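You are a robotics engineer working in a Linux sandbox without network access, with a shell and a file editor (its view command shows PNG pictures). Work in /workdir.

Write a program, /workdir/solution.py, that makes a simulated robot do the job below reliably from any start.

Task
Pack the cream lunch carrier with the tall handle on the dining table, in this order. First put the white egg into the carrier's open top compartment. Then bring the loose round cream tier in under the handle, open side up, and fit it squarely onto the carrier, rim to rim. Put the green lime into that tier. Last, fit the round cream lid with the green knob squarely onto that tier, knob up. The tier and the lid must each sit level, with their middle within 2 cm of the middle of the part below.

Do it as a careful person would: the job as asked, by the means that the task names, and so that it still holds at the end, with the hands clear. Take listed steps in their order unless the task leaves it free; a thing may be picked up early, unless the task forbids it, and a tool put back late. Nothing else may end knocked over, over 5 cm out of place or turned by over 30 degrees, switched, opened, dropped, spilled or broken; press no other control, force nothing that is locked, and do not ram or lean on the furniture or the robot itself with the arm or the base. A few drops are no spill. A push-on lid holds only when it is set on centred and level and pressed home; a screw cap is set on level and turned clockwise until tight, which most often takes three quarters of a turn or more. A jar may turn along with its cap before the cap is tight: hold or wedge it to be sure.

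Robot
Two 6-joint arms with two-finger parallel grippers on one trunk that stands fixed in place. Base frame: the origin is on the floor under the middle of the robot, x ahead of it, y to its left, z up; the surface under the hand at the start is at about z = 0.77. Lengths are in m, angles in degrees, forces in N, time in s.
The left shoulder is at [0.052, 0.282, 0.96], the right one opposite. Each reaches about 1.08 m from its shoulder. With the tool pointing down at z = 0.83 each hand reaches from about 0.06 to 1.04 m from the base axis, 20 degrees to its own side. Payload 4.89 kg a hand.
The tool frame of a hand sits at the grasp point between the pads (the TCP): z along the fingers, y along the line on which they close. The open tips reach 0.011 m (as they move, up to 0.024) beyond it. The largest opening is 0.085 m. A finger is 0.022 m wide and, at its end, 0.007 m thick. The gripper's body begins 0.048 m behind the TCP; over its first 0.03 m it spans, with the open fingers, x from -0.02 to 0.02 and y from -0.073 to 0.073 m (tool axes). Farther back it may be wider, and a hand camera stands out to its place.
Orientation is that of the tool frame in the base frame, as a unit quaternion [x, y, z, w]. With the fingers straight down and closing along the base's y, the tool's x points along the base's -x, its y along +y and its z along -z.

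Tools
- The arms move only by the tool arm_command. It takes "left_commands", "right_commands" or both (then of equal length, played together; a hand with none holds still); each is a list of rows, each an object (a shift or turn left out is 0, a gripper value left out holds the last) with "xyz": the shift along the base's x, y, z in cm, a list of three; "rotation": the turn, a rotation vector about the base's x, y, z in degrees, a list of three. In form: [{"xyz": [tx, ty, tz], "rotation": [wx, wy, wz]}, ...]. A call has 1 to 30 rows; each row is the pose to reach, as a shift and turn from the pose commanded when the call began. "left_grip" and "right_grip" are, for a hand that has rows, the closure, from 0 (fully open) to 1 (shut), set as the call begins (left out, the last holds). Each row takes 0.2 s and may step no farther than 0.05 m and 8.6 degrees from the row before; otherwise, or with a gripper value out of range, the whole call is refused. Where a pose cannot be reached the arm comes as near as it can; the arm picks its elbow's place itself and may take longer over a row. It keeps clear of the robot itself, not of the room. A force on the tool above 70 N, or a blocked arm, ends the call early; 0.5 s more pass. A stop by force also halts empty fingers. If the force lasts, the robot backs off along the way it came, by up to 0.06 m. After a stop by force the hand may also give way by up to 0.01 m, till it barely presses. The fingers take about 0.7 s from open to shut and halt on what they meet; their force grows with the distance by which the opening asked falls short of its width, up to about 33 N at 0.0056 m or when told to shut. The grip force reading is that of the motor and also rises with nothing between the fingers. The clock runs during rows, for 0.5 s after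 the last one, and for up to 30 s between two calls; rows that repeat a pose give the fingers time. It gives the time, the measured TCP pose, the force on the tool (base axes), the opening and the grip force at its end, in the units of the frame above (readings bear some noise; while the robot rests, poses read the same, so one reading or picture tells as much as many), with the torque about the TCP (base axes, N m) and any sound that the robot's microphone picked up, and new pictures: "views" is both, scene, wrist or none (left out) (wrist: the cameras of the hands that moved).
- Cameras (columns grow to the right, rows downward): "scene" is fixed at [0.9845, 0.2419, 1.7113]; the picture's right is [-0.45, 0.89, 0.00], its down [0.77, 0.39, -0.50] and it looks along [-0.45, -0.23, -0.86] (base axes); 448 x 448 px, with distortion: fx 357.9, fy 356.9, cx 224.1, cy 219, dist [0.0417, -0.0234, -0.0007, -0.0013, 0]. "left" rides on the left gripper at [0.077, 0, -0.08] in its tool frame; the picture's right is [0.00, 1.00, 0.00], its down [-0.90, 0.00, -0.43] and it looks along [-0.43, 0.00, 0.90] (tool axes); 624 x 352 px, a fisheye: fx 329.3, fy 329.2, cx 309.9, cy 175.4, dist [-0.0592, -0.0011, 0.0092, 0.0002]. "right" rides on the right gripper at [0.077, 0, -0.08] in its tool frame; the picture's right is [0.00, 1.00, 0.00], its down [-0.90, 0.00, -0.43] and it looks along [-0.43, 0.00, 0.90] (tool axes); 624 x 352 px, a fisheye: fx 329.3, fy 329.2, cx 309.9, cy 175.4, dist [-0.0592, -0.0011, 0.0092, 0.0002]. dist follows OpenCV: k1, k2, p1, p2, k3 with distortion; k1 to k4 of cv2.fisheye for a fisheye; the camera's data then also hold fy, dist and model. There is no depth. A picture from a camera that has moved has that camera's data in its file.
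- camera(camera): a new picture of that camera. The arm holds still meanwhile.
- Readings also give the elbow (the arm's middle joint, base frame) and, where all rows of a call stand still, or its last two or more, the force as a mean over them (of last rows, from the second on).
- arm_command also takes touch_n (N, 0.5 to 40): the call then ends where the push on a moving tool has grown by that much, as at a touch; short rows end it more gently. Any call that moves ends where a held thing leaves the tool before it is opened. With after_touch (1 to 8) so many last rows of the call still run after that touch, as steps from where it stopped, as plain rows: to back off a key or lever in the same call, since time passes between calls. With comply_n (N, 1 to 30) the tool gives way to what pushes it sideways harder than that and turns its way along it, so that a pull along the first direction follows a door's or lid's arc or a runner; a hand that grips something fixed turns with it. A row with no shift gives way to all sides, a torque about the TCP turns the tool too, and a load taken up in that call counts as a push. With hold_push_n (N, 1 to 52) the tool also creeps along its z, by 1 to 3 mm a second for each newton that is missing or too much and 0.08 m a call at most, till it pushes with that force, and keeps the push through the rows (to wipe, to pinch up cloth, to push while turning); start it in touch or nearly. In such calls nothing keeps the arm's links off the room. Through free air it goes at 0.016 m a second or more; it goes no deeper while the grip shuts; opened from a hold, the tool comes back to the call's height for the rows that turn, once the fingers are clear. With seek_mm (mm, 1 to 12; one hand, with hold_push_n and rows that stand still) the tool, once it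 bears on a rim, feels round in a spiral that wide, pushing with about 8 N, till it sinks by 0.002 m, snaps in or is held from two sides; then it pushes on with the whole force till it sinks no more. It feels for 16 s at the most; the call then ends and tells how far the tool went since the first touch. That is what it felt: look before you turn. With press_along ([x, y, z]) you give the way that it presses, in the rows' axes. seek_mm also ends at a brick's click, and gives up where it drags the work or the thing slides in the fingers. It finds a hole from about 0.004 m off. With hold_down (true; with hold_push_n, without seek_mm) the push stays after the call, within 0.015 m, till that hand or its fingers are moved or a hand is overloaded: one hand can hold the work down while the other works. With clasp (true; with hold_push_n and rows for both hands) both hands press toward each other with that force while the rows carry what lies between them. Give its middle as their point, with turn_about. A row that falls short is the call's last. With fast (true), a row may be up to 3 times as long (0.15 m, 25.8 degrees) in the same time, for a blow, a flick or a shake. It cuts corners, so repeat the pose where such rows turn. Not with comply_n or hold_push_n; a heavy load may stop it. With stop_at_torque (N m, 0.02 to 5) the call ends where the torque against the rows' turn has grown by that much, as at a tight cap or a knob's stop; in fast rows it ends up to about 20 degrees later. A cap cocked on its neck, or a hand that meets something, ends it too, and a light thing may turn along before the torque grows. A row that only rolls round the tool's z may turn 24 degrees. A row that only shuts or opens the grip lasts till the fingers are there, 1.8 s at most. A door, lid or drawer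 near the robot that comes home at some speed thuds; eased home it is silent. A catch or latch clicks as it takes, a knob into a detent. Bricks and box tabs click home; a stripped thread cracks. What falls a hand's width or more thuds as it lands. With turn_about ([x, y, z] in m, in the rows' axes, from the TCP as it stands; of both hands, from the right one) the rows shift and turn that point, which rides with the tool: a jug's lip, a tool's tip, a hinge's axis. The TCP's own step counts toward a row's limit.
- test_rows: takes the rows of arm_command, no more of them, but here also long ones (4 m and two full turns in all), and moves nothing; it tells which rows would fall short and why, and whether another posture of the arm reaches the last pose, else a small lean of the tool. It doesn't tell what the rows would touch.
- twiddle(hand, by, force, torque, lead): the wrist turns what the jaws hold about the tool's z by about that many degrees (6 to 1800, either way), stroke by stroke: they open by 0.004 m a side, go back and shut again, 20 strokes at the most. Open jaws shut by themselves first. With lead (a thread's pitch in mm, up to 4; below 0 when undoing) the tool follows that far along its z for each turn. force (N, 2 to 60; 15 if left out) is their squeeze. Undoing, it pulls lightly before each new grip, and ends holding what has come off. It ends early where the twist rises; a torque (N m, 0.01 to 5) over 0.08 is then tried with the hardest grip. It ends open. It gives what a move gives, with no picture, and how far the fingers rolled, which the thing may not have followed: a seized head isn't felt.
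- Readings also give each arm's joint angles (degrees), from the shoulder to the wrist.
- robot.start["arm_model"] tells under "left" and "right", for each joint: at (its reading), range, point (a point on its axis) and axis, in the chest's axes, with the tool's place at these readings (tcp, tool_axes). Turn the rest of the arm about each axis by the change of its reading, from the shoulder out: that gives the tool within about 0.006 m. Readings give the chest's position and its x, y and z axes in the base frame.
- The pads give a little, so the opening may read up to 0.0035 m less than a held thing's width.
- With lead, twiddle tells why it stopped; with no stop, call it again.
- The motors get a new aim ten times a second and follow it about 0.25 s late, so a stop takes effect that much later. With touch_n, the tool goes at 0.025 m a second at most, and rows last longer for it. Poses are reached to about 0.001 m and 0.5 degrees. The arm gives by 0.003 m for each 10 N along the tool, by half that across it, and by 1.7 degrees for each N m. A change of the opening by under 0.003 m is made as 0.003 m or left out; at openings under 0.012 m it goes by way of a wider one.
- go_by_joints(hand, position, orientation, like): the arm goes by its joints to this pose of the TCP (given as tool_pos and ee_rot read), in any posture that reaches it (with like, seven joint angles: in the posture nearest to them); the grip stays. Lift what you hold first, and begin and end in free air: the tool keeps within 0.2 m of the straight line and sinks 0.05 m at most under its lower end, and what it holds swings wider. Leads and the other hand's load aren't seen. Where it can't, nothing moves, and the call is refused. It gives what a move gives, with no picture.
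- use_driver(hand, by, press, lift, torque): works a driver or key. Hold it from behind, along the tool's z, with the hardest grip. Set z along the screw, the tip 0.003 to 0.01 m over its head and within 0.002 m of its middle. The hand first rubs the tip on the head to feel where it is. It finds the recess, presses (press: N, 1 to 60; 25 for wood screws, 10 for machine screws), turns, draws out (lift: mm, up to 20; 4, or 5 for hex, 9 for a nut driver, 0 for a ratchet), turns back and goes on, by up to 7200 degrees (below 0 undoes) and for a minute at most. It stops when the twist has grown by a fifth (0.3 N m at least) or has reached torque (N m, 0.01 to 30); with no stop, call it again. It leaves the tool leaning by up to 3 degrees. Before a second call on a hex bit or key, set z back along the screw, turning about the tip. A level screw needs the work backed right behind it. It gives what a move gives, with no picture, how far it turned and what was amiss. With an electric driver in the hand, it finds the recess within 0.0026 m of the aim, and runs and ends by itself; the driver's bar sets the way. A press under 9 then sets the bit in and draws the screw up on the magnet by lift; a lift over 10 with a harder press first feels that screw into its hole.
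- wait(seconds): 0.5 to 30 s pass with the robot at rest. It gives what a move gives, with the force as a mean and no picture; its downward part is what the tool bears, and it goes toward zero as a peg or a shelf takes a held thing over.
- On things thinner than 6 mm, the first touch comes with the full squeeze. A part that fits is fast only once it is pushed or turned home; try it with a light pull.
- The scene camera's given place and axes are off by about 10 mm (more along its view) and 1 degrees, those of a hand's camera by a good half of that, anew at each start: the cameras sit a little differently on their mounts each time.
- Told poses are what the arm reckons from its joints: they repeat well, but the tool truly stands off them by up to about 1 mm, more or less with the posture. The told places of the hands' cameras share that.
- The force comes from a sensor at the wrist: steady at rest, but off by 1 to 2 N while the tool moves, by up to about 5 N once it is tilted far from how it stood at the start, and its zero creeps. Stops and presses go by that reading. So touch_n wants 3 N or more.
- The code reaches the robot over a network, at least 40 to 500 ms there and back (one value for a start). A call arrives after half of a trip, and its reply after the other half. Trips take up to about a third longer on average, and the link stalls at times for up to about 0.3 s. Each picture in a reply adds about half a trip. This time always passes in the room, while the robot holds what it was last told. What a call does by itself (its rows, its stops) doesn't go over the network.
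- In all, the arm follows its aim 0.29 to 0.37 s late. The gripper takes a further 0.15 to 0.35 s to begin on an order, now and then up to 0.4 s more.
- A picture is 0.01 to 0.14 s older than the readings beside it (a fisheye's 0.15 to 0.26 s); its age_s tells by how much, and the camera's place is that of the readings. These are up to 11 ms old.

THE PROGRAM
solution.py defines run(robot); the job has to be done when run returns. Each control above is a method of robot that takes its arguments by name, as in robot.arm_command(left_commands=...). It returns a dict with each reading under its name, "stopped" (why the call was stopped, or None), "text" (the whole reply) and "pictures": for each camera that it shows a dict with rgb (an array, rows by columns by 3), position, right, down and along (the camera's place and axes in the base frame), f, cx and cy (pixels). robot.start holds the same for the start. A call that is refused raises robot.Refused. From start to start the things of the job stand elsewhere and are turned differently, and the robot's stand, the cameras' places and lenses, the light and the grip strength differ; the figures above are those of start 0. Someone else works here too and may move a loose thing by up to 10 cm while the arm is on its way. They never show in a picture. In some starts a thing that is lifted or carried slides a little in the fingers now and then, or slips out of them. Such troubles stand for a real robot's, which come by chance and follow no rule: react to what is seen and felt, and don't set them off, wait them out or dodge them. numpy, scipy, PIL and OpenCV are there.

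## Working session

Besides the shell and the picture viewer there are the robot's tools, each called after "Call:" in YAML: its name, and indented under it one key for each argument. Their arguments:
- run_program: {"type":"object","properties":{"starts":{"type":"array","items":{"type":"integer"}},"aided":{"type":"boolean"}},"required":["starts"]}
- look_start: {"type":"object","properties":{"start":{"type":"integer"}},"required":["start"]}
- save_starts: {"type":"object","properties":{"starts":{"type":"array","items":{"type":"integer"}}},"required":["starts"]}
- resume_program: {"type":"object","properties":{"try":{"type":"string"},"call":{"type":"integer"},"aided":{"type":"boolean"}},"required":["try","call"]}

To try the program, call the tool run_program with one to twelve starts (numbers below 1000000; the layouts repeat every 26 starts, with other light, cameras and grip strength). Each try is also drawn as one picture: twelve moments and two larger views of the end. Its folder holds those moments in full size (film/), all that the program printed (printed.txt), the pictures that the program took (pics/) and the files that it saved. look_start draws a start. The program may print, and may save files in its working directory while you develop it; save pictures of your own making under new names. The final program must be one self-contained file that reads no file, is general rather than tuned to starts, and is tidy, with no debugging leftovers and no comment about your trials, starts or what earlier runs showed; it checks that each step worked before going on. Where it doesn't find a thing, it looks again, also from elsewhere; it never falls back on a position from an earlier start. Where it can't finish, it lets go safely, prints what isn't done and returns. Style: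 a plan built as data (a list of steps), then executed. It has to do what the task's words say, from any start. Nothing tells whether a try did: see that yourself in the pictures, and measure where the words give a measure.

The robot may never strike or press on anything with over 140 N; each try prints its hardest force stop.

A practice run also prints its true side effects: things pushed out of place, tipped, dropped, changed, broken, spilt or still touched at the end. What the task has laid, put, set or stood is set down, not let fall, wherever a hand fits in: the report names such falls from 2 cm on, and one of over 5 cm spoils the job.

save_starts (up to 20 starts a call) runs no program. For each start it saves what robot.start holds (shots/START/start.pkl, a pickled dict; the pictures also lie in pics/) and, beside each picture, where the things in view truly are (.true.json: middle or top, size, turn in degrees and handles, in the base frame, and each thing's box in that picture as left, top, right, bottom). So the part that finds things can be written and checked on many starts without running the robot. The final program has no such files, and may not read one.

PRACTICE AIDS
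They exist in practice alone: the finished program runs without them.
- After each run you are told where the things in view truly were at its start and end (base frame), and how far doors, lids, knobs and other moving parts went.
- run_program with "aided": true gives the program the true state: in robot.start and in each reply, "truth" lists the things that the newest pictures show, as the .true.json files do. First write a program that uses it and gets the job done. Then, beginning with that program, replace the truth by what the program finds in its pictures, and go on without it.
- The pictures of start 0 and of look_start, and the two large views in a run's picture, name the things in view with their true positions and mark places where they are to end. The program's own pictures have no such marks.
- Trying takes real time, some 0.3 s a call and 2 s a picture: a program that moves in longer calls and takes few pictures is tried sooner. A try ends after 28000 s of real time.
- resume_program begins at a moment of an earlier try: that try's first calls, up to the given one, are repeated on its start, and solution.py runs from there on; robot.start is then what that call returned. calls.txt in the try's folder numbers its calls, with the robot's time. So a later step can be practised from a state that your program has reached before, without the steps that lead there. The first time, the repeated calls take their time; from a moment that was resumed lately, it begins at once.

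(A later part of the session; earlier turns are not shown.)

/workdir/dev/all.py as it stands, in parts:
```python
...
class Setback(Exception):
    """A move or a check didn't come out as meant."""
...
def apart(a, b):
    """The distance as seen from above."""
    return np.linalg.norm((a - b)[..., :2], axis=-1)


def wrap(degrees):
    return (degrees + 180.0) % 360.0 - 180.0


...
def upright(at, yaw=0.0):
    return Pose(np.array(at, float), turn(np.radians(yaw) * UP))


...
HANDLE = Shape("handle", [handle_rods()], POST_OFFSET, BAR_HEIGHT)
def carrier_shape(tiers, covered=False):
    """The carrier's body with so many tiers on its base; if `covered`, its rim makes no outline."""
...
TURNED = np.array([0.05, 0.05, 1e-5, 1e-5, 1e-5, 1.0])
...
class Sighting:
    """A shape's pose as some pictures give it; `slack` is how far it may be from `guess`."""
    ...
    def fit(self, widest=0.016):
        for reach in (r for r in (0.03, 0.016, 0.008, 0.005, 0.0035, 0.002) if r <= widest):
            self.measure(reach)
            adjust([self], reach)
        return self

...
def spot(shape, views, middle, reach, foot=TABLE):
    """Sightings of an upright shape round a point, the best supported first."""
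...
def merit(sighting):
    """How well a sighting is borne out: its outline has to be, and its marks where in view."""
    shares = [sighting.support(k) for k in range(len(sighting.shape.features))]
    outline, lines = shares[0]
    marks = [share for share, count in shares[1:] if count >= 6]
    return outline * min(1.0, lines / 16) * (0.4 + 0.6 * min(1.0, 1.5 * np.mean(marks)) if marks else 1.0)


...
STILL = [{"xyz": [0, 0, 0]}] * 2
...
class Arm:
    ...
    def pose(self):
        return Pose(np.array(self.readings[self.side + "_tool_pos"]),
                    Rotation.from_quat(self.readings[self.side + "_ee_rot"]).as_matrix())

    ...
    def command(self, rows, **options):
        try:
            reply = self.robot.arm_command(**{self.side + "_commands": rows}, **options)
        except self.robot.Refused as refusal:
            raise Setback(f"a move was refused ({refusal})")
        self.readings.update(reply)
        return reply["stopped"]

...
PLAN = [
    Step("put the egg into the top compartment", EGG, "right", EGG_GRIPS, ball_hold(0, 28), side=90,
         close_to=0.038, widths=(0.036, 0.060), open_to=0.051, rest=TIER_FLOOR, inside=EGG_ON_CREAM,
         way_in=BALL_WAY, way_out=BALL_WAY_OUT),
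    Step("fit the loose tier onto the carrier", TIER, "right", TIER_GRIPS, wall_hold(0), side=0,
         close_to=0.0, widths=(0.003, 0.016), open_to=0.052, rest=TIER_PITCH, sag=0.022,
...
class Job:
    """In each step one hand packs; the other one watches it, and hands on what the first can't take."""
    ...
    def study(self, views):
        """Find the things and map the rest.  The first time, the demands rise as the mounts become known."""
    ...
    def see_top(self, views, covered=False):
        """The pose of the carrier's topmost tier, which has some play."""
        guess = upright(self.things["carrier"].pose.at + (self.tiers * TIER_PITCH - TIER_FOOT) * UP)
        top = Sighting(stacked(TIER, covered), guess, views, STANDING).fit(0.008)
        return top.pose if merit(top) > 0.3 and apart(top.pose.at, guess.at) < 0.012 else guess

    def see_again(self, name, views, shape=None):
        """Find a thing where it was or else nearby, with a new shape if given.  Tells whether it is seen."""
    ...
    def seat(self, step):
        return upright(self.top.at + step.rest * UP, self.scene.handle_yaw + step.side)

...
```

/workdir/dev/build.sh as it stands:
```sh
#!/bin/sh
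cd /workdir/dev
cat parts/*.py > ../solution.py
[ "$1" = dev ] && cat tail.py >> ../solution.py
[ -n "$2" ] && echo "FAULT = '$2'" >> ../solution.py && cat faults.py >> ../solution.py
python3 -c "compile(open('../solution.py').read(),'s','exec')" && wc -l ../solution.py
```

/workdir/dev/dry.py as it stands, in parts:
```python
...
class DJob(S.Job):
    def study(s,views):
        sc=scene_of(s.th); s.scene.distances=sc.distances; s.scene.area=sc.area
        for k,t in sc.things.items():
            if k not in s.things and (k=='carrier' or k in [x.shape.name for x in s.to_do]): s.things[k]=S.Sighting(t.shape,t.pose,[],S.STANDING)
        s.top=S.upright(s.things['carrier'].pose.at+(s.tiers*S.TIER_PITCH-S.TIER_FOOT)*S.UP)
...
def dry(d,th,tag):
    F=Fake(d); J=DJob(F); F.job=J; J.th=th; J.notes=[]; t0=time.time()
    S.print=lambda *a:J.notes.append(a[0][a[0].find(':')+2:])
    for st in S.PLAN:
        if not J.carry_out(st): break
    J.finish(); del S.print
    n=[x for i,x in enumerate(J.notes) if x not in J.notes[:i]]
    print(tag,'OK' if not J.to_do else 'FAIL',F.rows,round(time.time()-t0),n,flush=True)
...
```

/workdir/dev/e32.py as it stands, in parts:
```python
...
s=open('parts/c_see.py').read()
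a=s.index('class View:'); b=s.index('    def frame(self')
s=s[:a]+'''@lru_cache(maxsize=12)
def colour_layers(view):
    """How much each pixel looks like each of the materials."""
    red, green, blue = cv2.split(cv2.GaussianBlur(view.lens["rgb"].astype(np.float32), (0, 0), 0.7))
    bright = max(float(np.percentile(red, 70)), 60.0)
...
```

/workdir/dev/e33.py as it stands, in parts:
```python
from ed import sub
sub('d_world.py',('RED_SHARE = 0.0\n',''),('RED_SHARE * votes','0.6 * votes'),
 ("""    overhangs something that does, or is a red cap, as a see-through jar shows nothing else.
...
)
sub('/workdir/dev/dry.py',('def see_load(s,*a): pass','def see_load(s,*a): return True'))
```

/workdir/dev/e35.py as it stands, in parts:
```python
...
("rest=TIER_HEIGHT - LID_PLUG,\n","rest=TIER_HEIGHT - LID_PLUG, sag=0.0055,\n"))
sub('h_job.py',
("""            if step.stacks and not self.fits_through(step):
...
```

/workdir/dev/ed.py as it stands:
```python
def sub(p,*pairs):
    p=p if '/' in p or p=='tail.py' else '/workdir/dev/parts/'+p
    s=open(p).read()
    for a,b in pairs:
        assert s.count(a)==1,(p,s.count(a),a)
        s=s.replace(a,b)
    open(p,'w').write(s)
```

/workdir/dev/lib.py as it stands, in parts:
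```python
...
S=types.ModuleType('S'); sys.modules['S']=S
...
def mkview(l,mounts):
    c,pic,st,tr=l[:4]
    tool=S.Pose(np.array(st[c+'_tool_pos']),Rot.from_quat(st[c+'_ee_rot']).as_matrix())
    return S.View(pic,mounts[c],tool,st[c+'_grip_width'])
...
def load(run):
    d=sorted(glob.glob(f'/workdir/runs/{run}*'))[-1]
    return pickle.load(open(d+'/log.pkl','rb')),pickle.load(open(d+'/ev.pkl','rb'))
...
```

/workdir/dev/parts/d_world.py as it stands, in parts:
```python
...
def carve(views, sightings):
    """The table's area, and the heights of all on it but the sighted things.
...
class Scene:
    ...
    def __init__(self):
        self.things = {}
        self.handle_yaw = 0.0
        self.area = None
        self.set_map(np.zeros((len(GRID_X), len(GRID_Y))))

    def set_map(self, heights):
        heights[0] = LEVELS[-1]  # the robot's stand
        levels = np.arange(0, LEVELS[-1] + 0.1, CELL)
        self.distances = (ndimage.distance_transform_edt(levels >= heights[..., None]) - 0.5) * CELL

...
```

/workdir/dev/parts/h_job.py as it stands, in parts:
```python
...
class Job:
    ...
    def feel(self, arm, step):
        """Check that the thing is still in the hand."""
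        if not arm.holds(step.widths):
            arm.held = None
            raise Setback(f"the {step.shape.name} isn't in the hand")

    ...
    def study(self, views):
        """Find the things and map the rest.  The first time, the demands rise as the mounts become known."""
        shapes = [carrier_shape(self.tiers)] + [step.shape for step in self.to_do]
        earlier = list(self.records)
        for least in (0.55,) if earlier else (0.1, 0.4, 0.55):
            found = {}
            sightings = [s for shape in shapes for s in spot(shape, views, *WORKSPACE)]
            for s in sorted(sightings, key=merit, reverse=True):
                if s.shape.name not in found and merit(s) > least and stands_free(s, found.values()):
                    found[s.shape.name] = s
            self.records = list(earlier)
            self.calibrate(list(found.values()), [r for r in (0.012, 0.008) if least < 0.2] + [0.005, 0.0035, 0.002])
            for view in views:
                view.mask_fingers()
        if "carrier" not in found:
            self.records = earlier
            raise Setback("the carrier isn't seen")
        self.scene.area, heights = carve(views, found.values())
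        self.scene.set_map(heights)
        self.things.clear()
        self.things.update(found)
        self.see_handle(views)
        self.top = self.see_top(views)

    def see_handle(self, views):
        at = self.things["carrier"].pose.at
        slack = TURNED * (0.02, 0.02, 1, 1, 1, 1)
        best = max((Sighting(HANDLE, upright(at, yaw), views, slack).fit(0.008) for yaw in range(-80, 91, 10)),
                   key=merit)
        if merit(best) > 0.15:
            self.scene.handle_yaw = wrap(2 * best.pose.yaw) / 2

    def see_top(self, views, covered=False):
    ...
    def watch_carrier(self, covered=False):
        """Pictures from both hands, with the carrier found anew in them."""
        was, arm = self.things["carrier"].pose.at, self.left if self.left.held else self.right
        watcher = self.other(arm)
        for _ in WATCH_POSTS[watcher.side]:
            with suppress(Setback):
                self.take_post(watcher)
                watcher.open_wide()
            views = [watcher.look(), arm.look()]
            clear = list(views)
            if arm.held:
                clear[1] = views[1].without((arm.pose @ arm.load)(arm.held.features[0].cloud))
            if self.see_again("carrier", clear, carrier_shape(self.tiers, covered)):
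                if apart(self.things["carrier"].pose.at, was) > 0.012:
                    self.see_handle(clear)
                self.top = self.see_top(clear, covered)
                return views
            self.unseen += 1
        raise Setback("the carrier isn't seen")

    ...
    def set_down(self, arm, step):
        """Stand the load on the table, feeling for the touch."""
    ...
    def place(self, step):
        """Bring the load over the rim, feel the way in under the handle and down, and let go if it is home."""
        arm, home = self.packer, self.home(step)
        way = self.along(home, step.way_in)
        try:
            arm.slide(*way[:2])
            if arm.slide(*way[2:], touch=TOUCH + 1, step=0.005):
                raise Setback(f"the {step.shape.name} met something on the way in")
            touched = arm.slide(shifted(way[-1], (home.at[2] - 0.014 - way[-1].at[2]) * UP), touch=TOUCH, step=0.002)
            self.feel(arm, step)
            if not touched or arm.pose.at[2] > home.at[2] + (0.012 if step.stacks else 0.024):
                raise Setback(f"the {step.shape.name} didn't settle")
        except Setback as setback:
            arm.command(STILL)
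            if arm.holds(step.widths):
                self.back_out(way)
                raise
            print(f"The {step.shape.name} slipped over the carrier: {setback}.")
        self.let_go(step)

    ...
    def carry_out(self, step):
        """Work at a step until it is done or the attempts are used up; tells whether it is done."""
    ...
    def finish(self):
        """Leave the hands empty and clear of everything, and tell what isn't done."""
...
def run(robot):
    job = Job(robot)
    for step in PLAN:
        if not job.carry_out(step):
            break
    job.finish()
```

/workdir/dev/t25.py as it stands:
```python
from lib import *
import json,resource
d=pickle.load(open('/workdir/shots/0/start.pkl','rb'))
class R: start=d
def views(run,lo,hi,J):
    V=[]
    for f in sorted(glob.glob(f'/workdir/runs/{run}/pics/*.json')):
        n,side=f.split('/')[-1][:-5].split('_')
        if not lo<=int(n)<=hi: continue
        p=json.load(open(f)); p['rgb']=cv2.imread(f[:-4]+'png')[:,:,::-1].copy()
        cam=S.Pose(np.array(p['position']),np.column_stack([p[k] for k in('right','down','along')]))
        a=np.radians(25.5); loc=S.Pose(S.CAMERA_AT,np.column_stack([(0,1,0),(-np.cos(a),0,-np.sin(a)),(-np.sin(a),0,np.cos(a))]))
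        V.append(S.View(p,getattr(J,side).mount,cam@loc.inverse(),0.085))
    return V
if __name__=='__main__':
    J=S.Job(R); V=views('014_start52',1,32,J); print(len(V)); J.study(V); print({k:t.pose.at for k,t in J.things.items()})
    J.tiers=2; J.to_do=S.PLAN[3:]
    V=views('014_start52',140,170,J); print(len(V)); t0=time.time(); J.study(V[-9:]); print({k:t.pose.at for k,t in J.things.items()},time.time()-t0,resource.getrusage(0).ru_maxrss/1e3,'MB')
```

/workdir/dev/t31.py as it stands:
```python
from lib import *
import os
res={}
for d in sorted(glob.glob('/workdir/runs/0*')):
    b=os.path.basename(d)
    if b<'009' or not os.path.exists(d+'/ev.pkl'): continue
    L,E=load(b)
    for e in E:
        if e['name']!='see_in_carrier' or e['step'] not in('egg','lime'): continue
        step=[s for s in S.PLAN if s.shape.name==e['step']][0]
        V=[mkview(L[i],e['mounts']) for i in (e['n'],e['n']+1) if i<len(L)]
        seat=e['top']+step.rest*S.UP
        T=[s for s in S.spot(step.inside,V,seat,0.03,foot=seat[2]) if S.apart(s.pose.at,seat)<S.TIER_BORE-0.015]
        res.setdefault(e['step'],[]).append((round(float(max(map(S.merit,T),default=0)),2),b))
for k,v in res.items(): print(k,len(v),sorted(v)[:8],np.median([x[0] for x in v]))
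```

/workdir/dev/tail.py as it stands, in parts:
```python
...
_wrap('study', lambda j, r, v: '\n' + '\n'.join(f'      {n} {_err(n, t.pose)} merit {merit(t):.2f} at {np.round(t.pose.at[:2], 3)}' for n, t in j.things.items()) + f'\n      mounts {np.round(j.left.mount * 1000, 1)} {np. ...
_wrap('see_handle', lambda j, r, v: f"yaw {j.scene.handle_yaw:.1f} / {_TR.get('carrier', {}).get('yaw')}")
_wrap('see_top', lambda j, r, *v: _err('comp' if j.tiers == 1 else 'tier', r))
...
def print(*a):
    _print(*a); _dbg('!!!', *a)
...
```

```bash
cd /workdir/dev && sed -i 's/sorted(v)\[:8\]/[x for x in sorted(v) if x[1]!="014_start58"][:10]/' t31.py && python3 t31.py; cat > t32.py <<'EOF'
# replay the egg's check in unaided runs from their pictures
from t25 import *
for d in sorted(glob.glob('/workdir/runs/01[26]_*')):
    b=d.split('/')[-1]; fs=sorted(glob.glob(d+'/pics/*.json')); nums=[int(f.split('/')[-1][:3]) for f in fs if '/000' not in f]
    J=S.Job(R); J.study(views(b,1,nums[7],J))
    for f in sorted(glob.glob(d+'/pics/*_right.json')):
        p=json.load(open(f)); a=np.array(p['along'])
        if abs(a[2]+np.sin(np.radians(60)))<0.012 and a[1]>0.45 and p['position'][1]<-0.3: break
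    n=int(f.split('/')[-1][:3]); V=views(b,n-2,n,J)
    J.see_again('carrier',V,S.carrier_shape(1)); seat=J.see_top(V).at+S.TIER_FLOOR*S.UP
    T=[s for s in S.spot(S.EGG_ON_CREAM,V,seat,0.03,foot=seat[2]) if S.apart(s.pose.at,seat)<S.TIER_BORE-0.015]
    print(b,len(V),[round(float(S.merit(s)),2) for s in T],{k:round(float(S.merit(t)),2) for k,t in J.things.items()},round(resource.getrusage(0).ru_maxrss/1e3),flush=True)
EOF
python3 t32.py
```

```text
egg 56 [(0.63, '013_start214'), (0.64, '014_start56'), (0.65, '011_start25'), (0.66, '013_start69'), (0.67, '010_start18'), (0.67, '014_start62'), (0.68, '014_start54'), (0.68, '015_start56'), (0.69, '013_start35'), (0.7, '011_start18')] 0.73
lime 41 [(0.0, '014_start61'), (0.77, '014_start59'), (0.91, '011_start24'), (0.93, '014_start60'), (0.94, '009_start5'), (0.94, '014_start53'), (0.95, '009_start12'), (0.95, '009_start8'), (0.95, '010_start20'), (0.95, '013_start214')] 0.97
012_start208 2 [0.73, 0.12] {'lime': 0.98, 'egg': 0.97, 'carrier': 0.95, 'lid': 0.84, 'tier': 0.76} 232
012_start209 2 [0.75, 0.14] {'carrier': 0.96, 'egg': 0.93, 'tier': 0.92, 'lime': 0.9, 'lid': 0.87} 284
012_start210 2 [0.7, 0.14] {'lime': 0.99, 'egg': 0.95, 'carrier': 0.96, 'lid': 0.84, 'tier': 0.72} 297
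012_start211 2 [0.77, 0.18, 0.14] {'lime': 0.99, 'carrier': 0.97, 'egg': 0.93, 'lid': 0.86, 'tier': 0.84} 297
012_start212 2 [0.73, 0.16, 0.16] {'lime': 0.99, 'carrier': 0.96, 'egg': 0.88, 'tier': 0.87, 'lid': 0.81} 297
012_start213 2 [0.69, 0.16, 0.14] {'egg': 0.96, 'lime': 0.93, 'carrier': 0.96, 'lid': 0.84, 'tier': 0.82} 297
012_start214 2 [0.67, 0.18, 0.16, 0.14] {'lime': 0.99, 'egg': 0.93, 'tier': 0.93, 'carrier': 0.95, 'lid': 0.84} 297
012_start215 2 [0.79, 0.13] {'lime': 0.99, 'carrier': 0.95, 'egg': 0.92, 'lid': 0.92, 'tier': 0.9} 301
012_start216 2 [0.82, 0.18] {'egg': 0.99, 'lime': 0.98, 'carrier': 0.96, 'lid': 0.85, 'tier': 0.81} 308
012_start217 2 [0.89] {'egg': 0.99, 'lime': 0.99, 'tier': 0.98, 'lid': 0.9, 'carrier': 0.92} 308
012_start218 2 [0.78] {'egg': 0.99, 'lime': 0.99, 'tier': 0.93, 'carrier': 0.97, 'lid': 0.89} 308
012_start219 2 [0.73, 0.1] {'lime': 0.98, 'tier': 0.94, 'egg': 0.93, 'carrier': 0.96, 'lid': 0.87} 308
016_start312 2 [0.81, 0.13] {'lime': 0.97, 'tier': 0.95, 'egg': 0.94, 'carrier': 0.93, 'lid': 0.89} 308
016_start313 2 [0.8, 0.18] {'lime': 0.95, 'carrier': 0.96, 'egg': 0.92, 'tier': 0.91, 'lid': 0.82} 308
016_start314 2 [0.84, 0.17] {'lime': 0.99, 'egg': 0.95, 'tier': 0.94, 'carrier': 0.94, 'lid': 0.83} 314
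016_start315 2 [0.73] {'lime': 0.99, 'egg': 0.98, 'carrier': 0.95, 'tier': 0.87, 'lid': 0.85} 314
016_start316 2 [0.87] {'lime': 0.99, 'carrier': 0.88, 'egg': 0.94, 'tier': 0.91, 'lid': 0.87} 314
016_start317 2 [0.69, 0.18] {'egg': 0.99, 'lime': 0.92, 'carrier': 0.94, 'tier': 0.9, 'lid': 0.85} 314
016_start318 2 [0.75, 0.14] {'lime': 0.99, 'carrier': 0.96, 'egg': 0.92, 'lid': 0.83, 'tier': 0.85} 314
016_start319 2 [0.7] {'lime': 0.99, 'egg': 0.95, 'tier': 0.94, 'carrier': 0.95, 'lid': 0.9} 314
016_start320 2 [0.69, 0.14, 0.12] {'egg': 0.99, 'lime': 0.99, 'carrier': 0.96, 'tier': 0.94, 'lid': 0.88} 314
016_start321 2 [0.75, 0.13] {'lime': 0.99, 'tier': 0.97, 'egg': 0.97, 'carrier': 0.95, 'lid': 0.87} 314
016_start322 2 [0.78, 0.16] {'lime': 0.99, 'egg': 0.97, 'carrier': 0.95, 'tier': 0.9, 'lid': 0.88} 314
016_start323 2 [0.68] {'lime': 0.97, 'tier': 0.97, 'egg': 0.94, 'carrier': 0.95, 'lid': 0.87} 314
```

```bash
cd /workdir/dev && python3 - <<'EOF'
from ed import sub
sub('h_job.py',("""    job = Job(robot)
    for step in PLAN:
        if not job.carry_out(step):
            break
    job.finish()
""","""    job = Job(robot)
    try:
        for step in PLAN:
            if not job.carry_out(step):
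                break
    finally:
        job.finish()
"""))
EOF
./build.sh dev setdown,askew
```

```text
1473 ../solution.py
```

Call:
run_program:
  starts: [47,214,9,8,1,22,15,24]
  aided: true

```text
start 47: the program ran to its end; ended at 568 s after 238 calls; force stops 0; side effects: none; picture: runs/017_start47/film.png
truly, at the start (base frame, m): duck egg middle [0.737, 0.078, 0.79], turned -129.0 degrees; lunch carrier tier top [0.76, -0.27, 0.829], turned 180.0 degrees; lunch carrier tier middle [0.547, 0.379, 0.799], turned 167.0 degrees; lunch carrier tier middle [0.76, -0.27, 0.848], turned 180.0 degrees; lime middle [0.683, -0.08, 0.789], turned -99.0 degrees; lunch carrier tier top [0.547, 0.379, 0.78], turned 167.0 degrees; lunch carrier lid middle [0.88, 0.247, 0.792], turned 66.0 degrees; toothpick pot lid middle [0.435, 0.52, 0.857], turned 180.0 degrees; peanuts jar lid middle [0.43, 0.05, 0.854], turned 180.0 degrees; toothpick pot middle [0.435, 0.52, 0.808], turned 180.0 degrees; peanuts jar middle [0.43, 0.05, 0.814], turned 180.0 degrees; lunch carrier middle [0.76, -0.27, 0.903], turned 180.0 degrees; knotted prawn cracker bag middle [0.575, 0.63, 0.812], turned -160.0 degrees; ice flask lid middle [0.925, -0.08, 0.943], turned 180.0 degrees
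truly, at the end (base frame, m): lunch carrier tier middle [0.751, -0.271, 0.902], turned 179.0 degrees; lunch carrier tier middle [0.751, -0.272, 0.848], turned -172.0 degrees; lunch carrier lid middle [0.75, -0.271, 0.949], turned -23.0 degrees; toothpick pot lid middle [0.435, 0.52, 0.857], turned 180.0 degrees; toothpick pot middle [0.435, 0.52, 0.808], turned 180.0 degrees
Trying again to fit the loose tier onto the carrier: the tier has moved.
Trying again to fit the loose tier onto the carrier: the tier has moved.
Trying again to fit the loose tier onto the carrier: the tier had slid in the fingers.
Trying again to fit the loose tier onto the carrier: the tier sat askew.
Trying again to fit the lid onto that tier: the lid had slid in the fingers.
Trying again to fit the lid onto that tier: the lid sat askew.

start 214: the program ran to its end; ended at 438 s after 188 calls; force stops 0; side effects: none; picture: runs/017_start214/film.png
truly, at the start (base frame, m): duck egg middle [0.666, -0.134, 0.79], turned -178.0 degrees; lunch carrier tier top [0.71, -0.27, 0.829], turned 180.0 degrees; lunch carrier tier middle [0.419, 0.246, 0.799], turned -116.0 degrees; lunch carrier tier middle [0.71, -0.27, 0.848], turned 180.0 degrees; lime middle [0.539, 0.022, 0.789], turned -115.0 degrees; lunch carrier tier top [0.419, 0.246, 0.78], turned -116.0 degrees; lunch carrier lid middle [0.749, 0.218, 0.792], turned -161.0 degrees; lunch carrier middle [0.71, -0.27, 0.903], turned 180.0 degrees; peanuts jar lid middle [0.38, 0.05, 0.854], turned 180.0 degrees; knotted rice cake bag middle [0.79, 0.54, 0.826], turned -160.0 degrees; toothpick pot lid middle [0.385, 0.52, 0.857], turned 180.0 degrees; peanuts jar middle [0.38, 0.05, 0.814], turned 180.0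 degrees; ice flask lid middle [0.875, -0.08, 0.943], turned 180.0 degrees
truly, at the end (base frame, m): lunch carrier tier middle [0.705, -0.268, 0.902], turned -150.0 degrees; lunch carrier tier middle [0.703, -0.27, 0.848], turned -175.0 degrees; lunch carrier lid middle [0.704, -0.269, 0.949], turned 120.0 degrees; toothpick pot lid middle [0.385, 0.52, 0.857], turned 180.0 degrees; toothpick pot middle [0.385, 0.52, 0.808], turned 180.0 degrees; knotted prawn cracker bag middle [0.525, 0.63, 0.812], turned -160.0 degrees
Trying again to fit the loose tier onto the carrier: the tier had slid in the fingers.
Trying again to fit the loose tier onto the carrier: the tier sat askew.
Trying again to fit the lid onto that tier: the lid had slid in the fingers.
Trying again to fit the lid onto that tier: the lid sat askew.

start 9: the program ran to its end; ended at 453 s after 186 calls; force stops 0; side effects: none; picture: runs/017_start9/film.png
truly, at the start (base frame, m): duck egg middle [0.644, -0.1, 0.79], turned 32.0 degrees; lunch carrier tier top [0.76, -0.32, 0.829], turned 180.0 degrees; lunch carrier tier middle [0.664, 0.196, 0.799], turned -141.0 degrees; lunch carrier tier middle [0.76, -0.32, 0.848], turned 180.0 degrees; lime middle [0.484, -0.288, 0.789], turned -68.0 degrees; lunch carrier tier top [0.664, 0.196, 0.78], turned -141.0 degrees; lunch carrier lid middle [0.874, 0.046, 0.792], turned 86.0 degrees; peanuts jar lid middle [0.43, 0.0, 0.854], turned 180.0 degrees; lunch carrier middle [0.76, -0.32, 0.903], turned 180.0 degrees; peanuts jar middle [0.43, 0.0, 0.814], turned 180.0 degrees; ice flask lid middle [0.925, -0.13, 0.943], turned 180.0 degrees; toothpick pot lid middle [0.435, 0.47, 0.857], turned 180.0 degrees;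 ice flask middle [0.925, -0.135, 0.845], turned 180.0 degrees
truly, at the end (base frame, m): lunch carrier tier middle [0.759, -0.321, 0.902], turned 178.0 degrees; lunch carrier tier middle [0.76, -0.322, 0.848], turned -180.0 degrees; lunch carrier lid middle [0.759, -0.321, 0.949], turned 14.0 degrees; toothpick pot lid middle [0.435, 0.47, 0.857], turned 180.0 degrees; toothpick pot middle [0.435, 0.47, 0.808], turned 180.0 degrees
Trying again to fit the loose tier onto the carrier: the tier had slid in the fingers.
Trying again to fit the loose tier onto the carrier: the tier sat askew.
Trying again to fit the lid onto that tier: the lid had slid in the fingers.
Trying again to fit the lid onto that tier: the lid sat askew.

start 8: the program ran to its end; ended at 456 s after 186 calls; force stops 0; side effects: none; picture: runs/017_start8/film.png
truly, at the start (base frame, m): duck egg middle [0.575, -0.134, 0.79], turned -140.0 degrees; lunch carrier tier top [0.76, -0.32, 0.829], turned -180.0 degrees; lunch carrier tier middle [0.439, 0.241, 0.799], turned -39.0 degrees; lunch carrier tier middle [0.76, -0.32, 0.848], turned -180.0 degrees; lime middle [0.441, -0.289, 0.789], turned 49.0 degrees; lunch carrier tier top [0.439, 0.241, 0.78], turned -39.0 degrees; lunch carrier lid middle [0.763, 0.149, 0.792], turned -173.0 degrees; peanuts jar lid middle [0.43, 0.0, 0.854], turned 180.0 degrees; peanuts jar middle [0.43, 0.0, 0.814], turned -180.0 degrees; toothpick pot lid middle [0.435, 0.47, 0.857], turned -180.0 degrees; lunch carrier middle [0.76, -0.32, 0.903], turned 180.0 degrees; toothpick pot middle [0.435, 0.47, 0.808], turned -180.0 degrees
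truly, at the end (base frame, m): lunch carrier tier middle [0.759, -0.319, 0.902], turned -72.0 degrees; lunch carrier tier middle [0.76, -0.32, 0.848], turned -180.0 degrees; lunch carrier lid middle [0.758, -0.319, 0.949], turned 101.0 degrees; toothpick pot lid middle [0.435, 0.47, 0.857], turned -180.0 degrees; toothpick pot middle [0.435, 0.47, 0.808], turned -180.0 degrees
Trying again to fit the loose tier onto the carrier: the tier had slid in the fingers.
Trying again to fit the loose tier onto the carrier: the tier sat askew.
Trying again to fit the lid onto that tier: the lid had slid in the fingers.
Trying again to fit the lid onto that tier: the lid sat askew.

start 1: the program ran to its end; ended at 614 s after 239 calls; force stops 0; side effects: none; picture: runs/017_start1/film.png
truly, at the start (base frame, m): duck egg middle [0.753, -0.072, 0.79], turned 174.0 degrees; lunch carrier tier top [0.76, -0.22, 0.829], turned 180.0 degrees; lunch carrier tier middle [0.486, 0.269, 0.799], turned -24.0 degrees; lunch carrier tier middle [0.76, -0.22, 0.848], turned 180.0 degrees; lime middle [0.432, 0.002, 0.789], turned -136.0 degrees; lunch carrier tier top [0.486, 0.269, 0.78], turned -24.0 degrees; lunch carrier lid middle [0.888, 0.187, 0.792], turned -176.0 degrees; peanuts jar lid middle [0.43, 0.1, 0.854], turned 180.0 degrees; toothpick pot lid middle [0.435, 0.57, 0.857], turned 180.0 degrees; lunch carrier middle [0.76, -0.22, 0.903], turned 180.0 degrees; peanuts jar middle [0.43, 0.1, 0.814], turned 180.0 degrees; toothpick pot middle [0.435, 0.57, 0.808], turned 180.0 degrees; knotted prawn cracker bag middle [0.575, 0.68, 0.812], turned -160.0 degrees
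truly, at the end (base frame, m): lunch carrier tier middle [0.76, -0.22, 0.902], turned -72.0 degrees; lunch carrier tier middle [0.76, -0.22, 0.848], turned 180.0 degrees; lunch carrier lid middle [0.759, -0.22, 0.949], turned 56.0 degrees; toothpick pot lid middle [0.435, 0.57, 0.857], turned 180.0 degrees; toothpick pot middle [0.435, 0.57, 0.808], turned 180.0 degrees
Trying again to fit the loose tier onto the carrier: the tier has moved.
Trying again to fit the loose tier onto the carrier: the tier had slid in the fingers.
Trying again to fit the loose tier onto the carrier: the tier didn't settle.
Trying again to fit the lid onto that tier: stopped in row 4 (left hand): the held thing left the tool.
Trying again to fit the lid onto that tier: the lid isn't in the hand.
Trying again to fit the lid onto that tier: stopped in row 13 (left hand): the held thing left the tool.
Trying again to fit the lid onto that tier: the lid isn't in the hand.
Trying again to fit the lid onto that tier: the lid sat askew.

start 22: the program ran to its end; ended at 500 s after 186 calls; force stops 0; side effects: none; picture: runs/017_start22/film.png
truly, at the start (base frame, m): duck egg middle [0.699, -0.128, 0.79], turned 2.0 degrees; lunch carrier tier top [0.71, -0.27, 0.829], turned 180.0 degrees; lunch carrier tier middle [0.366, 0.348, 0.799], turned 24.0 degrees; lunch carrier tier middle [0.71, -0.27, 0.848], turned 180.0 degrees; lime middle [0.548, -0.331, 0.789], turned 66.0 degrees; lunch carrier tier top [0.366, 0.348, 0.78], turned 24.0 degrees; lunch carrier lid middle [0.64, 0.018, 0.792], turned -30.0 degrees; lunch carrier middle [0.71, -0.27, 0.903], turned 180.0 degrees; peanuts jar lid middle [0.38, 0.05, 0.854], turned 180.0 degrees; knotted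 rice cake bag middle [0.79, 0.54, 0.826], turned -160.0 degrees; ice flask lid middle [0.875, -0.08, 0.943], turned 180.0 degrees; toothpick pot lid middle [0.385, 0.52, 0.857], turned 180.0 degrees; peanuts jar middle [0.38, 0.05, 0.814], turned 180.0 degrees; toothpick pot middle [0.385, 0.52, 0.808], turned 180.0 degrees
truly, at the end (base frame, m): lunch carrier tier middle [0.7, -0.27, 0.902], turned -43.0 degrees; lunch carrier tier middle [0.701, -0.27, 0.848], turned -176.0 degrees; lunch carrier lid middle [0.701, -0.27, 0.949], turned -70.0 degrees; toothpick pot lid middle [0.385, 0.52, 0.857], turned 180.0 degrees; toothpick pot middle [0.385, 0.52, 0.808], turned 180.0 degrees; knotted prawn cracker bag middle [0.525, 0.63, 0.812], turned -160.0 degrees
Trying again to fit the loose tier onto the carrier: the tier had slid in the fingers.
Trying again to fit the loose tier onto the carrier: the tier sat askew.
Trying again to fit the lid onto that tier: the lid had slid in the fingers.
Trying again to fit the lid onto that tier: the lid sat askew.

start 15: the program ran to its end; ended at 737 s after 304 calls; force stops 0; side effects: none; picture: runs/017_start15/film.png
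truly, at the start (base frame, m): duck egg middle [0.702, 0.03, 0.79], turned -180.0 degrees; lunch carrier tier top [0.71, -0.27, 0.829], turned 180.0 degrees; lunch carrier tier middle [0.422, 0.217, 0.799], turned 47.0 degrees; lunch carrier tier middle [0.71, -0.27, 0.848], turned 180.0 degrees; lime middle [0.479, -0.16, 0.789], turned -7.0 degrees; lunch carrier tier top [0.422, 0.217, 0.78], turned 47.0 degrees; lunch carrier lid middle [0.781, 0.267, 0.792], turned -8.0 degrees; lunch carrier middle [0.71, -0.27, 0.903], turned 180.0 degrees; ice flask lid middle [0.875, -0.08, 0.943], turned 180.0 degrees; peanuts jar lid middle [0.38, 0.05, 0.854], turned 180.0 degrees; ice flask middle [0.875, -0.085, 0.845], turned 180.0 degrees; peanuts jar middle [0.38, 0.05, 0.814], turned 180.0 degrees; toothpick pot lid middle [0.385, 0.52, 0.857], turned 180.0 degrees
truly, at the end (base frame, m): lunch carrier tier middle [0.697, -0.272, 0.902], turned -1.0 degrees; lunch carrier tier middle [0.698, -0.272, 0.848], turned -174.0 degrees; lunch carrier lid middle [0.697, -0.273, 0.949], turned -93.0 degrees; toothpick pot lid middle [0.385, 0.52, 0.857], turned 180.0 degrees; toothpick pot middle [0.385, 0.52, 0.808], turned 180.0 degrees; knotted prawn cracker bag middle [0.525, 0.63, 0.812], turned -160.0 degrees
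Trying again to fit the loose tier onto the carrier: the tier had slid in the fingers.
Trying again to fit the loose tier onto the carrier: the tier sat askew.
Trying again to fit the lid onto that tier: the lid had slid in the fingers.
Trying again to fit the lid onto that tier: stopped in row 7 (left hand): the held thing left the tool.
Trying again to fit the lid onto that tier: the lid isn't in the hand.
Trying again to fit the lid onto that tier: stopped in row 7 (left hand): the held thing left the tool.
Trying again to fit the lid onto that tier: the lid isn't in the hand.
Trying again to fit the lid onto that tier: the lid sat askew.
Trying again to fit the lid onto that tier: the lid had slid in the fingers.
Trying again to fit the lid onto that tier: stopped in row 7 (left hand): the held thing left the tool.
Trying again to fit the lid onto that tier: the lid isn't in the hand.

start 24: the program ran to its end; ended at 442 s after 189 calls; force stops 0; side effects: none; picture: runs/017_start24/film.png
truly, at the start (base frame, m): duck egg middle [0.527, -0.23, 0.79], turned 44.0 degrees; lunch carrier tier top [0.76, -0.32, 0.829], turned 180.0 degrees; lunch carrier tier middle [0.521, 0.27, 0.799], turned -39.0 degrees; lunch carrier tier middle [0.76, -0.32, 0.848], turned 180.0 degrees; lime middle [0.659, -0.128, 0.789], turned -124.0 degrees; lunch carrier tier top [0.521, 0.27, 0.78], turned -39.0 degrees; lunch carrier lid middle [0.788, 0.126, 0.792], turned -94.0 degrees; peanuts jar lid middle [0.43, 0.0, 0.854], turned 180.0 degrees; peanuts jar middle [0.43, 0.0, 0.814], turned 180.0 degrees; lunch carrier middle [0.76, -0.32, 0.903], turned 180.0 degrees; toothpick pot lid middle [0.435, 0.47, 0.857], turned 180.0 degrees;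 toothpick pot middle [0.435, 0.47, 0.808], turned 180.0 degrees; ice flask lid middle [0.925, -0.13, 0.943], turned 180.0 degrees
truly, at the end (base frame, m): lunch carrier tier middle [0.759, -0.32, 0.902], turned -73.0 degrees; lunch carrier tier middle [0.76, -0.321, 0.848], turned 180.0 degrees; lunch carrier lid middle [0.759, -0.321, 0.949], turned -76.0 degrees; toothpick pot lid middle [0.435, 0.47, 0.857], turned 180.0 degrees; toothpick pot middle [0.435, 0.47, 0.808], turned 180.0 degrees
Trying again to fit the loose tier onto the carrier: the tier had slid in the fingers.
Trying again to fit the loose tier onto the carrier: the tier sat askew.
Trying again to fit the lid onto that tier: the lid had slid in the fingers.
Trying again to fit the lid onto that tier: the lid sat askew.
```

```bash
cd /workdir/runs && for s in 15 1; do echo == $s; sed -n '/lid True/,$p' 017_start$s/dbg.txt | grep -v "see_top\|see_handle\|carrier True\|mounts \[.*cpu [0-9.]*$\|      carrier\|study\|_grip': 0\.[04]" | sed 's/; the commanded pose is now the measured one//; s/, as far along as[ a-z]*//' | cut -c1-165; done
```

```text
== 15
336.6 see_again [32] lid True [-0.5, -0.6, -0.0] tilt 0.0/0 merit 0.90 cpu 0.2
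    340.1 left {'touch_n': 4.0}  [0.7698, 0.2656, 0.8263] w 0.0464 0.1 F [0.3, -1.7, 0.3] 
    341.9 left {'left_grip': 1.0}  [0.7698, 0.2656, 0.8264] w 0.0236 33.1 F [-0.1, -1.6, 0.3] 
344.1 see_load [33] lid [-0.2, 0.0, -0.5] tilt 0.1/0 load [36.2 -0.3 45.1] cpu 0.1
349.7 see_load [34, 35] lid [0.1, 0.4, 1.0] tilt 0.4/0 load [36.3  0.1 45.1] cpu 0.2
    357.8 left {'touch_n': 4.0} stopped in row 20 (left hand): TOUCH's line[0.5975, -0.0797, 0.8317] w 0.0232 33.3 F [2.2, -1.8, 2.2] 
361.1 set_down None left cpu 0.0
!!! Trying again to fit the lid onto that tier: the lid had slid in the fingers.
364.2 see_again [36] lid True [-0.2, 0.1, 0.0] tilt 0.0/0 merit 0.83 cpu 0.1
    367.9 left {'touch_n': 4.0}  [0.5978, -0.0801, 0.8264] w 0.046 0.2 F [1.6, -2.8, 1.3] 
    369.4 left {'left_grip': 1.0}  [0.5978, -0.08, 0.8264] w 0.0236 32.8 F [1.5, -2.6, 2.0] 
    371.9 left {} stopped in row 7 (left hand): the held thing left the tool [0.5978, -0.0805, 0.8763] w 0.0 25.9 F [1.5, -2.7, 1.1] 
!!! Trying again to fit the lid onto that tier: stopped in row 7 (left hand): the held thing left the tool.
!!! Trying again to fit the lid onto that tier: the lid isn't in the hand.
      lid [-0.2, -0.2, 0.0] tilt 0.0/0 merit 0.93 at [ 0.602 -0.091]
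448.9 see_again [46] lid True [-0.1, -0.1, 0.0] tilt 0.0/0 merit 0.93 cpu 0.2
    452.4 left {'touch_n': 4.0}  [0.5993, -0.0801, 0.8264] w 0.046 0.1 F [1.0, -2.2, 0.5] 
    454.0 left {'left_grip': 1.0}  [0.5993, -0.0801, 0.8264] w 0.0236 32.8 F [1.2, -2.3, 0.8] 
    455.9 left {} stopped in row 7 (left hand): the held thing left the tool [0.5994, -0.0802, 0.8762] w 0.0 25.3 F [2.4, -1.7, 0.9] 
!!! Trying again to fit the lid onto that tier: stopped in row 7 (left hand): the held thing left the tool.
!!! Trying again to fit the lid onto that tier: the lid isn't in the hand.
      lid [-0.9, -0.4, 0.0] tilt 0.0/0 merit 0.88 at [ 0.601 -0.089]
529.5 see_again [55] lid True [-0.8, -0.3, 0.0] tilt 0.0/0 merit 0.89 cpu 0.3
    533.1 left {'touch_n': 4.0}  [0.5987, -0.0789, 0.8265] w 0.046 0.1 F [1.4, -2.5, 1.7] 
    534.9 left {'left_grip': 1.0}  [0.5987, -0.0789, 0.8265] w 0.0236 33.0 F [1.4, -2.1, 1.6] 
537.0 see_load [56] lid [-0.3, -0.0, -0.2] tilt 0.3/0 load [36.7 -0.5 44.1] cpu 0.1
540.3 see_load [57, 58] lid [0.2, 0.0, 0.5] tilt 0.1/0 load [36.4 -0.1 44.2] cpu 0.2
    547.6 left {'touch_n': 5.0}  [0.6979, -0.2739, 0.9967] w 0.0232 32.4 F [2.3, -1.9, 0.4] 
    549.1 left {'touch_n': 4.0} stopped in row 5 (left hand): TOUCH's line[0.698, -0.2736, 0.9942] w 0.0232 33.2 F [1.4, -2.3, 1.5] 
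561.4 see_again [59, 60] carrier False [-5.3, -0.3, -0.0] tilt 0.0/0 merit 0.63 cpu 0.2
    567.0 left {'left_grip': 0.3647058823529412}  [0.5779, -0.1751, 1.1325] w 0.054 0.1 F [0.4, -0.1, 0.3] 
    574.1 left {'touch_n': 4.0}  [0.6894, -0.2187, 1.0015] w 0.054 0.0 F [1.7, -1.8, 0.6] 
    577.5 left {'touch_n': 4.0}  [0.6967, -0.2724, 0.9862] w 0.054 0.0 F [1.9, -1.8, 1.8] 
    579.4 left {'left_grip': 1.0}  [0.6968, -0.2723, 0.9861] w 0.0236 32.9 F [2.1, -1.8, 2.2] 
!!! Trying again to fit the lid onto that tier: the lid sat askew.
591.1 see_load [63, 64] lid [0.2, 0.5, -0.3] tilt 0.8/0 load [42.8 -0.  49.4] cpu 0.2
    601.5 left {'touch_n': 4.0} stopped in row 21 (left hand): TOUCH's line[0.5604, -0.0793, 0.834] w 0.0232 33.0 F [2.3, -1.6, 2.6] 
604.6 set_down None left cpu 0.0
!!! Trying again to fit the lid onto that tier: the lid had slid in the fingers.
607.8 see_again [65] lid True [-0.1, 0.1, 0.0] tilt 0.0/0 merit 0.82 cpu 0.2
    611.5 left {'touch_n': 4.0}  [0.5606, -0.0785, 0.8266] w 0.046 0.1 F [2.3, -2.4, 1.8] 
    613.3 left {'left_grip': 1.0}  [0.5606, -0.0785, 0.8266] w 0.0236 33.3 F [2.5, -2.6, 1.6] 
    615.1 left {} stopped in row 7 (left hand): the held thing left the tool [0.56, -0.079, 0.8765] w 0.0 26.9 F [2.3, -2.2, 0.4] 
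!!! Trying again to fit the lid onto that tier: stopped in row 7 (left hand): the held thing left the tool.
!!! Trying again to fit the lid onto that tier: the lid isn't in the hand.
      lid [-0.1, -0.5, 0.0] tilt 0.0/0 merit 0.91 at [ 0.56  -0.089]
690.6 see_again [75] lid True [-0.0, -0.5, 0.0] tilt 0.0/0 merit 0.91 cpu 0.3
    694.2 left {'touch_n': 4.0}  [0.5602, -0.0775, 0.827] w 0.0464 0.0 F [2.8, -1.9, 0.7] 
    695.8 left {'left_grip': 1.0}  [0.5602, -0.0775, 0.827] w 0.0236 32.6 F [2.7, -2.0, 0.7] 
697.9 see_load [76] lid [-0.4, 0.2, -0.3] tilt 0.2/0 load [37.2 -0.5 44.3] cpu 0.1
701.2 see_load [77, 78] lid [-0.1, -0.0, -0.5] tilt 0.2/0 load [37.9 -0.2 44.7] cpu 0.2
    708.2 left {'touch_n': 5.0}  [0.6961, -0.2616, 0.9971] w 0.0236 32.8 F [3.2, -1.3, 0.2] 
    710.8 left {'touch_n': 4.0} stopped in row 10 (left hand): TOUCH's line[0.6963, -0.2617, 0.9838] w 0.0236 32.3 F [2.4, -2.4, 1.2] 
END {'egg': ([0.699, -0.279, 0.849], 0), 'tier': ([0.697, -0.272, 0.902], 0), 'comp': ([0.698, -0.272, 0.848], 0), 'lime': ([0.697, -0.277, 0.902], 0), 'lid': ([0.69
== 1
325.1 see_again [31] lid True [1.0, -0.5, 0.0] tilt 0.0/0 merit 0.86 cpu 0.2
    329.1 left {'touch_n': 4.0}  [0.8782, 0.1864, 0.8262] w 0.0464 0.1 F [-0.8, 1.2, -0.1] 
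    331.0 left {'left_grip': 1.0}  [0.8782, 0.1864, 0.8262] w 0.0235 42.3 F [-0.4, 1.2, 0.1] 
333.4 see_load [32] lid [0.4, 0.4, 0.6] tilt 0.2/0 load [35.8  0.4 43.6] cpu 0.1
339.3 see_load [33, 34] lid [0.0, -0.7, 0.5] tilt 0.7/0 load [41.   0.7 48.5] cpu 0.2
    345.7 left {} stopped in row 4 (left hand): the held thing left the tool [0.64, -0.0549, 0.9476] w 0.0 34.0 F [-0.5, 1.1, -0.8] 
!!! Trying again to fit the lid onto that tier: stopped in row 4 (left hand): the held thing left the tool.
!!! Trying again to fit the lid onto that tier: the lid isn't in the hand.
      lid [0.9, -0.6, -0.0] tilt 0.0/0 merit 0.87 at [ 0.654 -0.052]
425.2 see_again [44] lid True [0.9, -0.4, -0.0] tilt 0.0/0 merit 0.85 cpu 0.2
    429.3 left {'touch_n': 4.0}  [0.6441, -0.0567, 0.8262] w 0.0464 0.1 F [-0.3, 1.2, -0.4] 
    431.2 left {'left_grip': 1.0}  [0.6441, -0.0567, 0.8262] w 0.0235 41.9 F [0.0, 1.1, -0.5] 
433.6 see_load [45] lid [-0.1, -0.0, 0.6] tilt 0.2/0 load [35.9  0.2 43.6] cpu 0.1
    440.8 left {} stopped in row 13 (left hand): the held thing left the tool [0.6666, -0.0477, 1.0169] w 0.0 33.3 F [-2.7, 0.2, 0.7] 
!!! Trying again to fit the lid onto that tier: stopped in row 13 (left hand): the held thing left the tool.
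!!! Trying again to fit the lid onto that tier: the lid isn't in the hand.
      lid [1.4, -0.9, -0.0] tilt 0.0/0 merit 0.93 at [ 0.667 -0.056]
518.2 see_again [54] lid True [1.2, -1.0, 0.0] tilt 0.0/0 merit 0.91 cpu 0.3
    522.2 left {'touch_n': 4.0}  [0.6641, -0.0455, 0.8263] w 0.046 0.1 F [-2.4, 0.0, 0.7] 
    524.1 left {'left_grip': 1.0}  [0.664, -0.0455, 0.8263] w 0.0235 41.7 F [-2.3, 0.3, 0.6] 
526.4 see_load [55] lid [0.1, -0.4, 0.2] tilt 0.3/0 load [36.   0.3 43.7] cpu 0.1
530.0 see_load [56, 57] lid [-0.3, 0.3, 1.5] tilt 0.8/0 load [36.4 -0.  44.1] cpu 0.2
    537.8 left {'touch_n': 5.0}  [0.7582, -0.1761, 0.9962] w 0.0235 41.9 F [-2.1, 0.1, -0.7] 
    539.9 left {'touch_n': 4.0} stopped in row 7 (left hand): TOUCH's line[0.7582, -0.1759, 0.9886] w 0.0235 42.2 F [-2.1, -0.6, 1.1] 
    556.0 left {'left_grip': 0.3647058823529412}  [0.6885, -0.0647, 1.0911] w 0.0543 0.1 F [-1.5, 0.3, 0.4] 
    562.6 left {'touch_n': 4.0}  [0.7519, -0.1227, 1.0039] w 0.0543 0.2 F [-2.5, 0.0, 0.4] 
    566.1 left {'touch_n': 4.0}  [0.7584, -0.1751, 0.988] w 0.0543 0.0 F [-2.8, -0.1, 0.7] 
    568.1 left {'left_grip': 1.0}  [0.7581, -0.1754, 0.988] w 0.0235 42.2 F [-2.6, 0.3, 0.5] 
!!! Trying again to fit the lid onto that tier: the lid sat askew.
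577.4 see_load [60, 61] lid [0.3, -0.5, -0.2] tilt 0.6/0 load [35.6  0.1 44.5] cpu 0.2
    585.2 left {'touch_n': 5.0}  [0.7573, -0.2096, 0.996] w 0.0235 42.2 F [-2.2, 0.0, 0.3] 
    588.0 left {'touch_n': 4.0} stopped in row 10 (left hand): TOUCH's line[0.7582, -0.2087, 0.9831] w 0.0235 41.6 F [-1.9, 0.0, 1.3] 
END {'egg': ([0.758, -0.23, 0.849], 0), 'tier': ([0.76, -0.22, 0.902], 0), 'comp': ([0.76, -0.22, 0.848], 0), 'lime': ([0.759, -0.224, 0.902], 0), 'lid': ([0.759, -0
```

```bash
cd /workdir/dev && cat > e36.py <<'EOF'
from ed import sub
sub('h_job.py',
("""                arm.command(STILL)
                self.feel(arm, step)
                if afresh or arm is not self.packer:
                    self.set_down(arm, step)
""","""                arm.command(STILL)
                with suppress(Setback):
                    self.feel(arm, step)
            if arm.held and (afresh or arm is not self.packer):
                self.set_down(arm, step)
"""),
("""        self.scene.area, heights = carve(views, found.values())
        self.scene.set_map(heights)
        self.things.clear()
        self.things.update(found)
        self.see_handle(views)
        self.top = self.see_top(views)

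    def see_handle(self, views):
        at = self.things["carrier"].pose.at
        slack = TURNED * (0.02, 0.02, 1, 1, 1, 1)
        best = max((Sighting(HANDLE, upright(at, yaw), views, slack).fit(0.008) for yaw in range(-80, 91, 10)),
                   key=merit)
        if merit(best) > 0.15:
            self.scene.handle_yaw = wrap(2 * best.pose.yaw) / 2
""","""        self.see_handle(views, found["carrier"])
        self.scene.area, heights = carve(views, found.values())
        self.scene.set_map(heights)
        self.things.clear()
        self.things.update(found)
        self.top = self.see_top(views)

    def see_handle(self, views, carrier):
        \"\"\"Measure which way the handle's bar runs.\"\"\"
        slack = TURNED * (0.02, 0.02, 1, 1, 1, 1)
        best = max((Sighting(HANDLE, upright(carrier.pose.at, yaw), views, slack).fit(0.008)
                    for yaw in range(-80, 91, 10)), key=merit)
        if merit(best) < 0.15:
            raise Setback("the carrier's handle isn't seen")
        self.scene.handle_yaw = wrap(2 * best.pose.yaw) / 2
"""),
("self.see_handle(clear)",'self.see_handle(clear, self.things["carrier"])'),
)
sub('d_world.py',("""        self.handle_yaw = 0.0
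        self.area = None
""","""        self.handle_yaw = self.area = None
"""))
sub('tail.py',("lambda j, r, v: f\"yaw","lambda j, r, *v: f\"yaw"))
sub('/workdir/dev/dry.py',("s.scene.area=sc.area","s.scene.area=sc.area; s.scene.handle_yaw=0.0"))
EOF
python3 e36.py; grep -n "handle_yaw" t4.py; cat > t33.py <<'EOF'
from lib import *
import os
res=[]
for d in sorted(glob.glob('/workdir/runs/0*')):
    b=os.path.basename(d)
    if b<'011' or not os.path.exists(d+'/ev.pkl'): continue
    L,E=load(b)
    for e in E:
        if e['name']!='see_handle': continue
        V=[mkview(L[i],e['mounts']) for i in e['views']]
        at=e['things']['carrier'][0]
        T=[S.Sighting(S.HANDLE,S.upright(at,y),V,S.TURNED*(0.02,0.02,1,1,1,1)).fit(0.008) for y in range(-80,91,10)]
        best=max(T,key=S.merit); wrong=max([S.merit(t) for t in T if abs(S.wrap(2*(t.pose.yaw-best.pose.yaw)))>20])
        res.append((round(float(S.merit(best)),2),round(float(wrong),2),round(float(best.pose.yaw),1),len(V),b))
print(len(res),sorted(res)[:8],'worst wrong',max(r[1] for r in res))
EOF
python3 t33.py
```

```text
74 [(0.59, 0.2, -2.1, 9, '011_start18'), (0.68, 0.22, 0.1, 9, '011_start43'), (0.68, 0.23, -0.5, 9, '011_start21'), (0.68, 0.23, -0.2, 9, '014_start53'), (0.68, 0.27, -0.4, 9, '014_start53'), (0.69, 0.25, -0.3, 9, '014_start53'), (0.7, 0.24, -0.4, 9, '014_start53'), (0.7, 0.26, 0.2, 9, '014_start61')] worst wrong 0.36
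```

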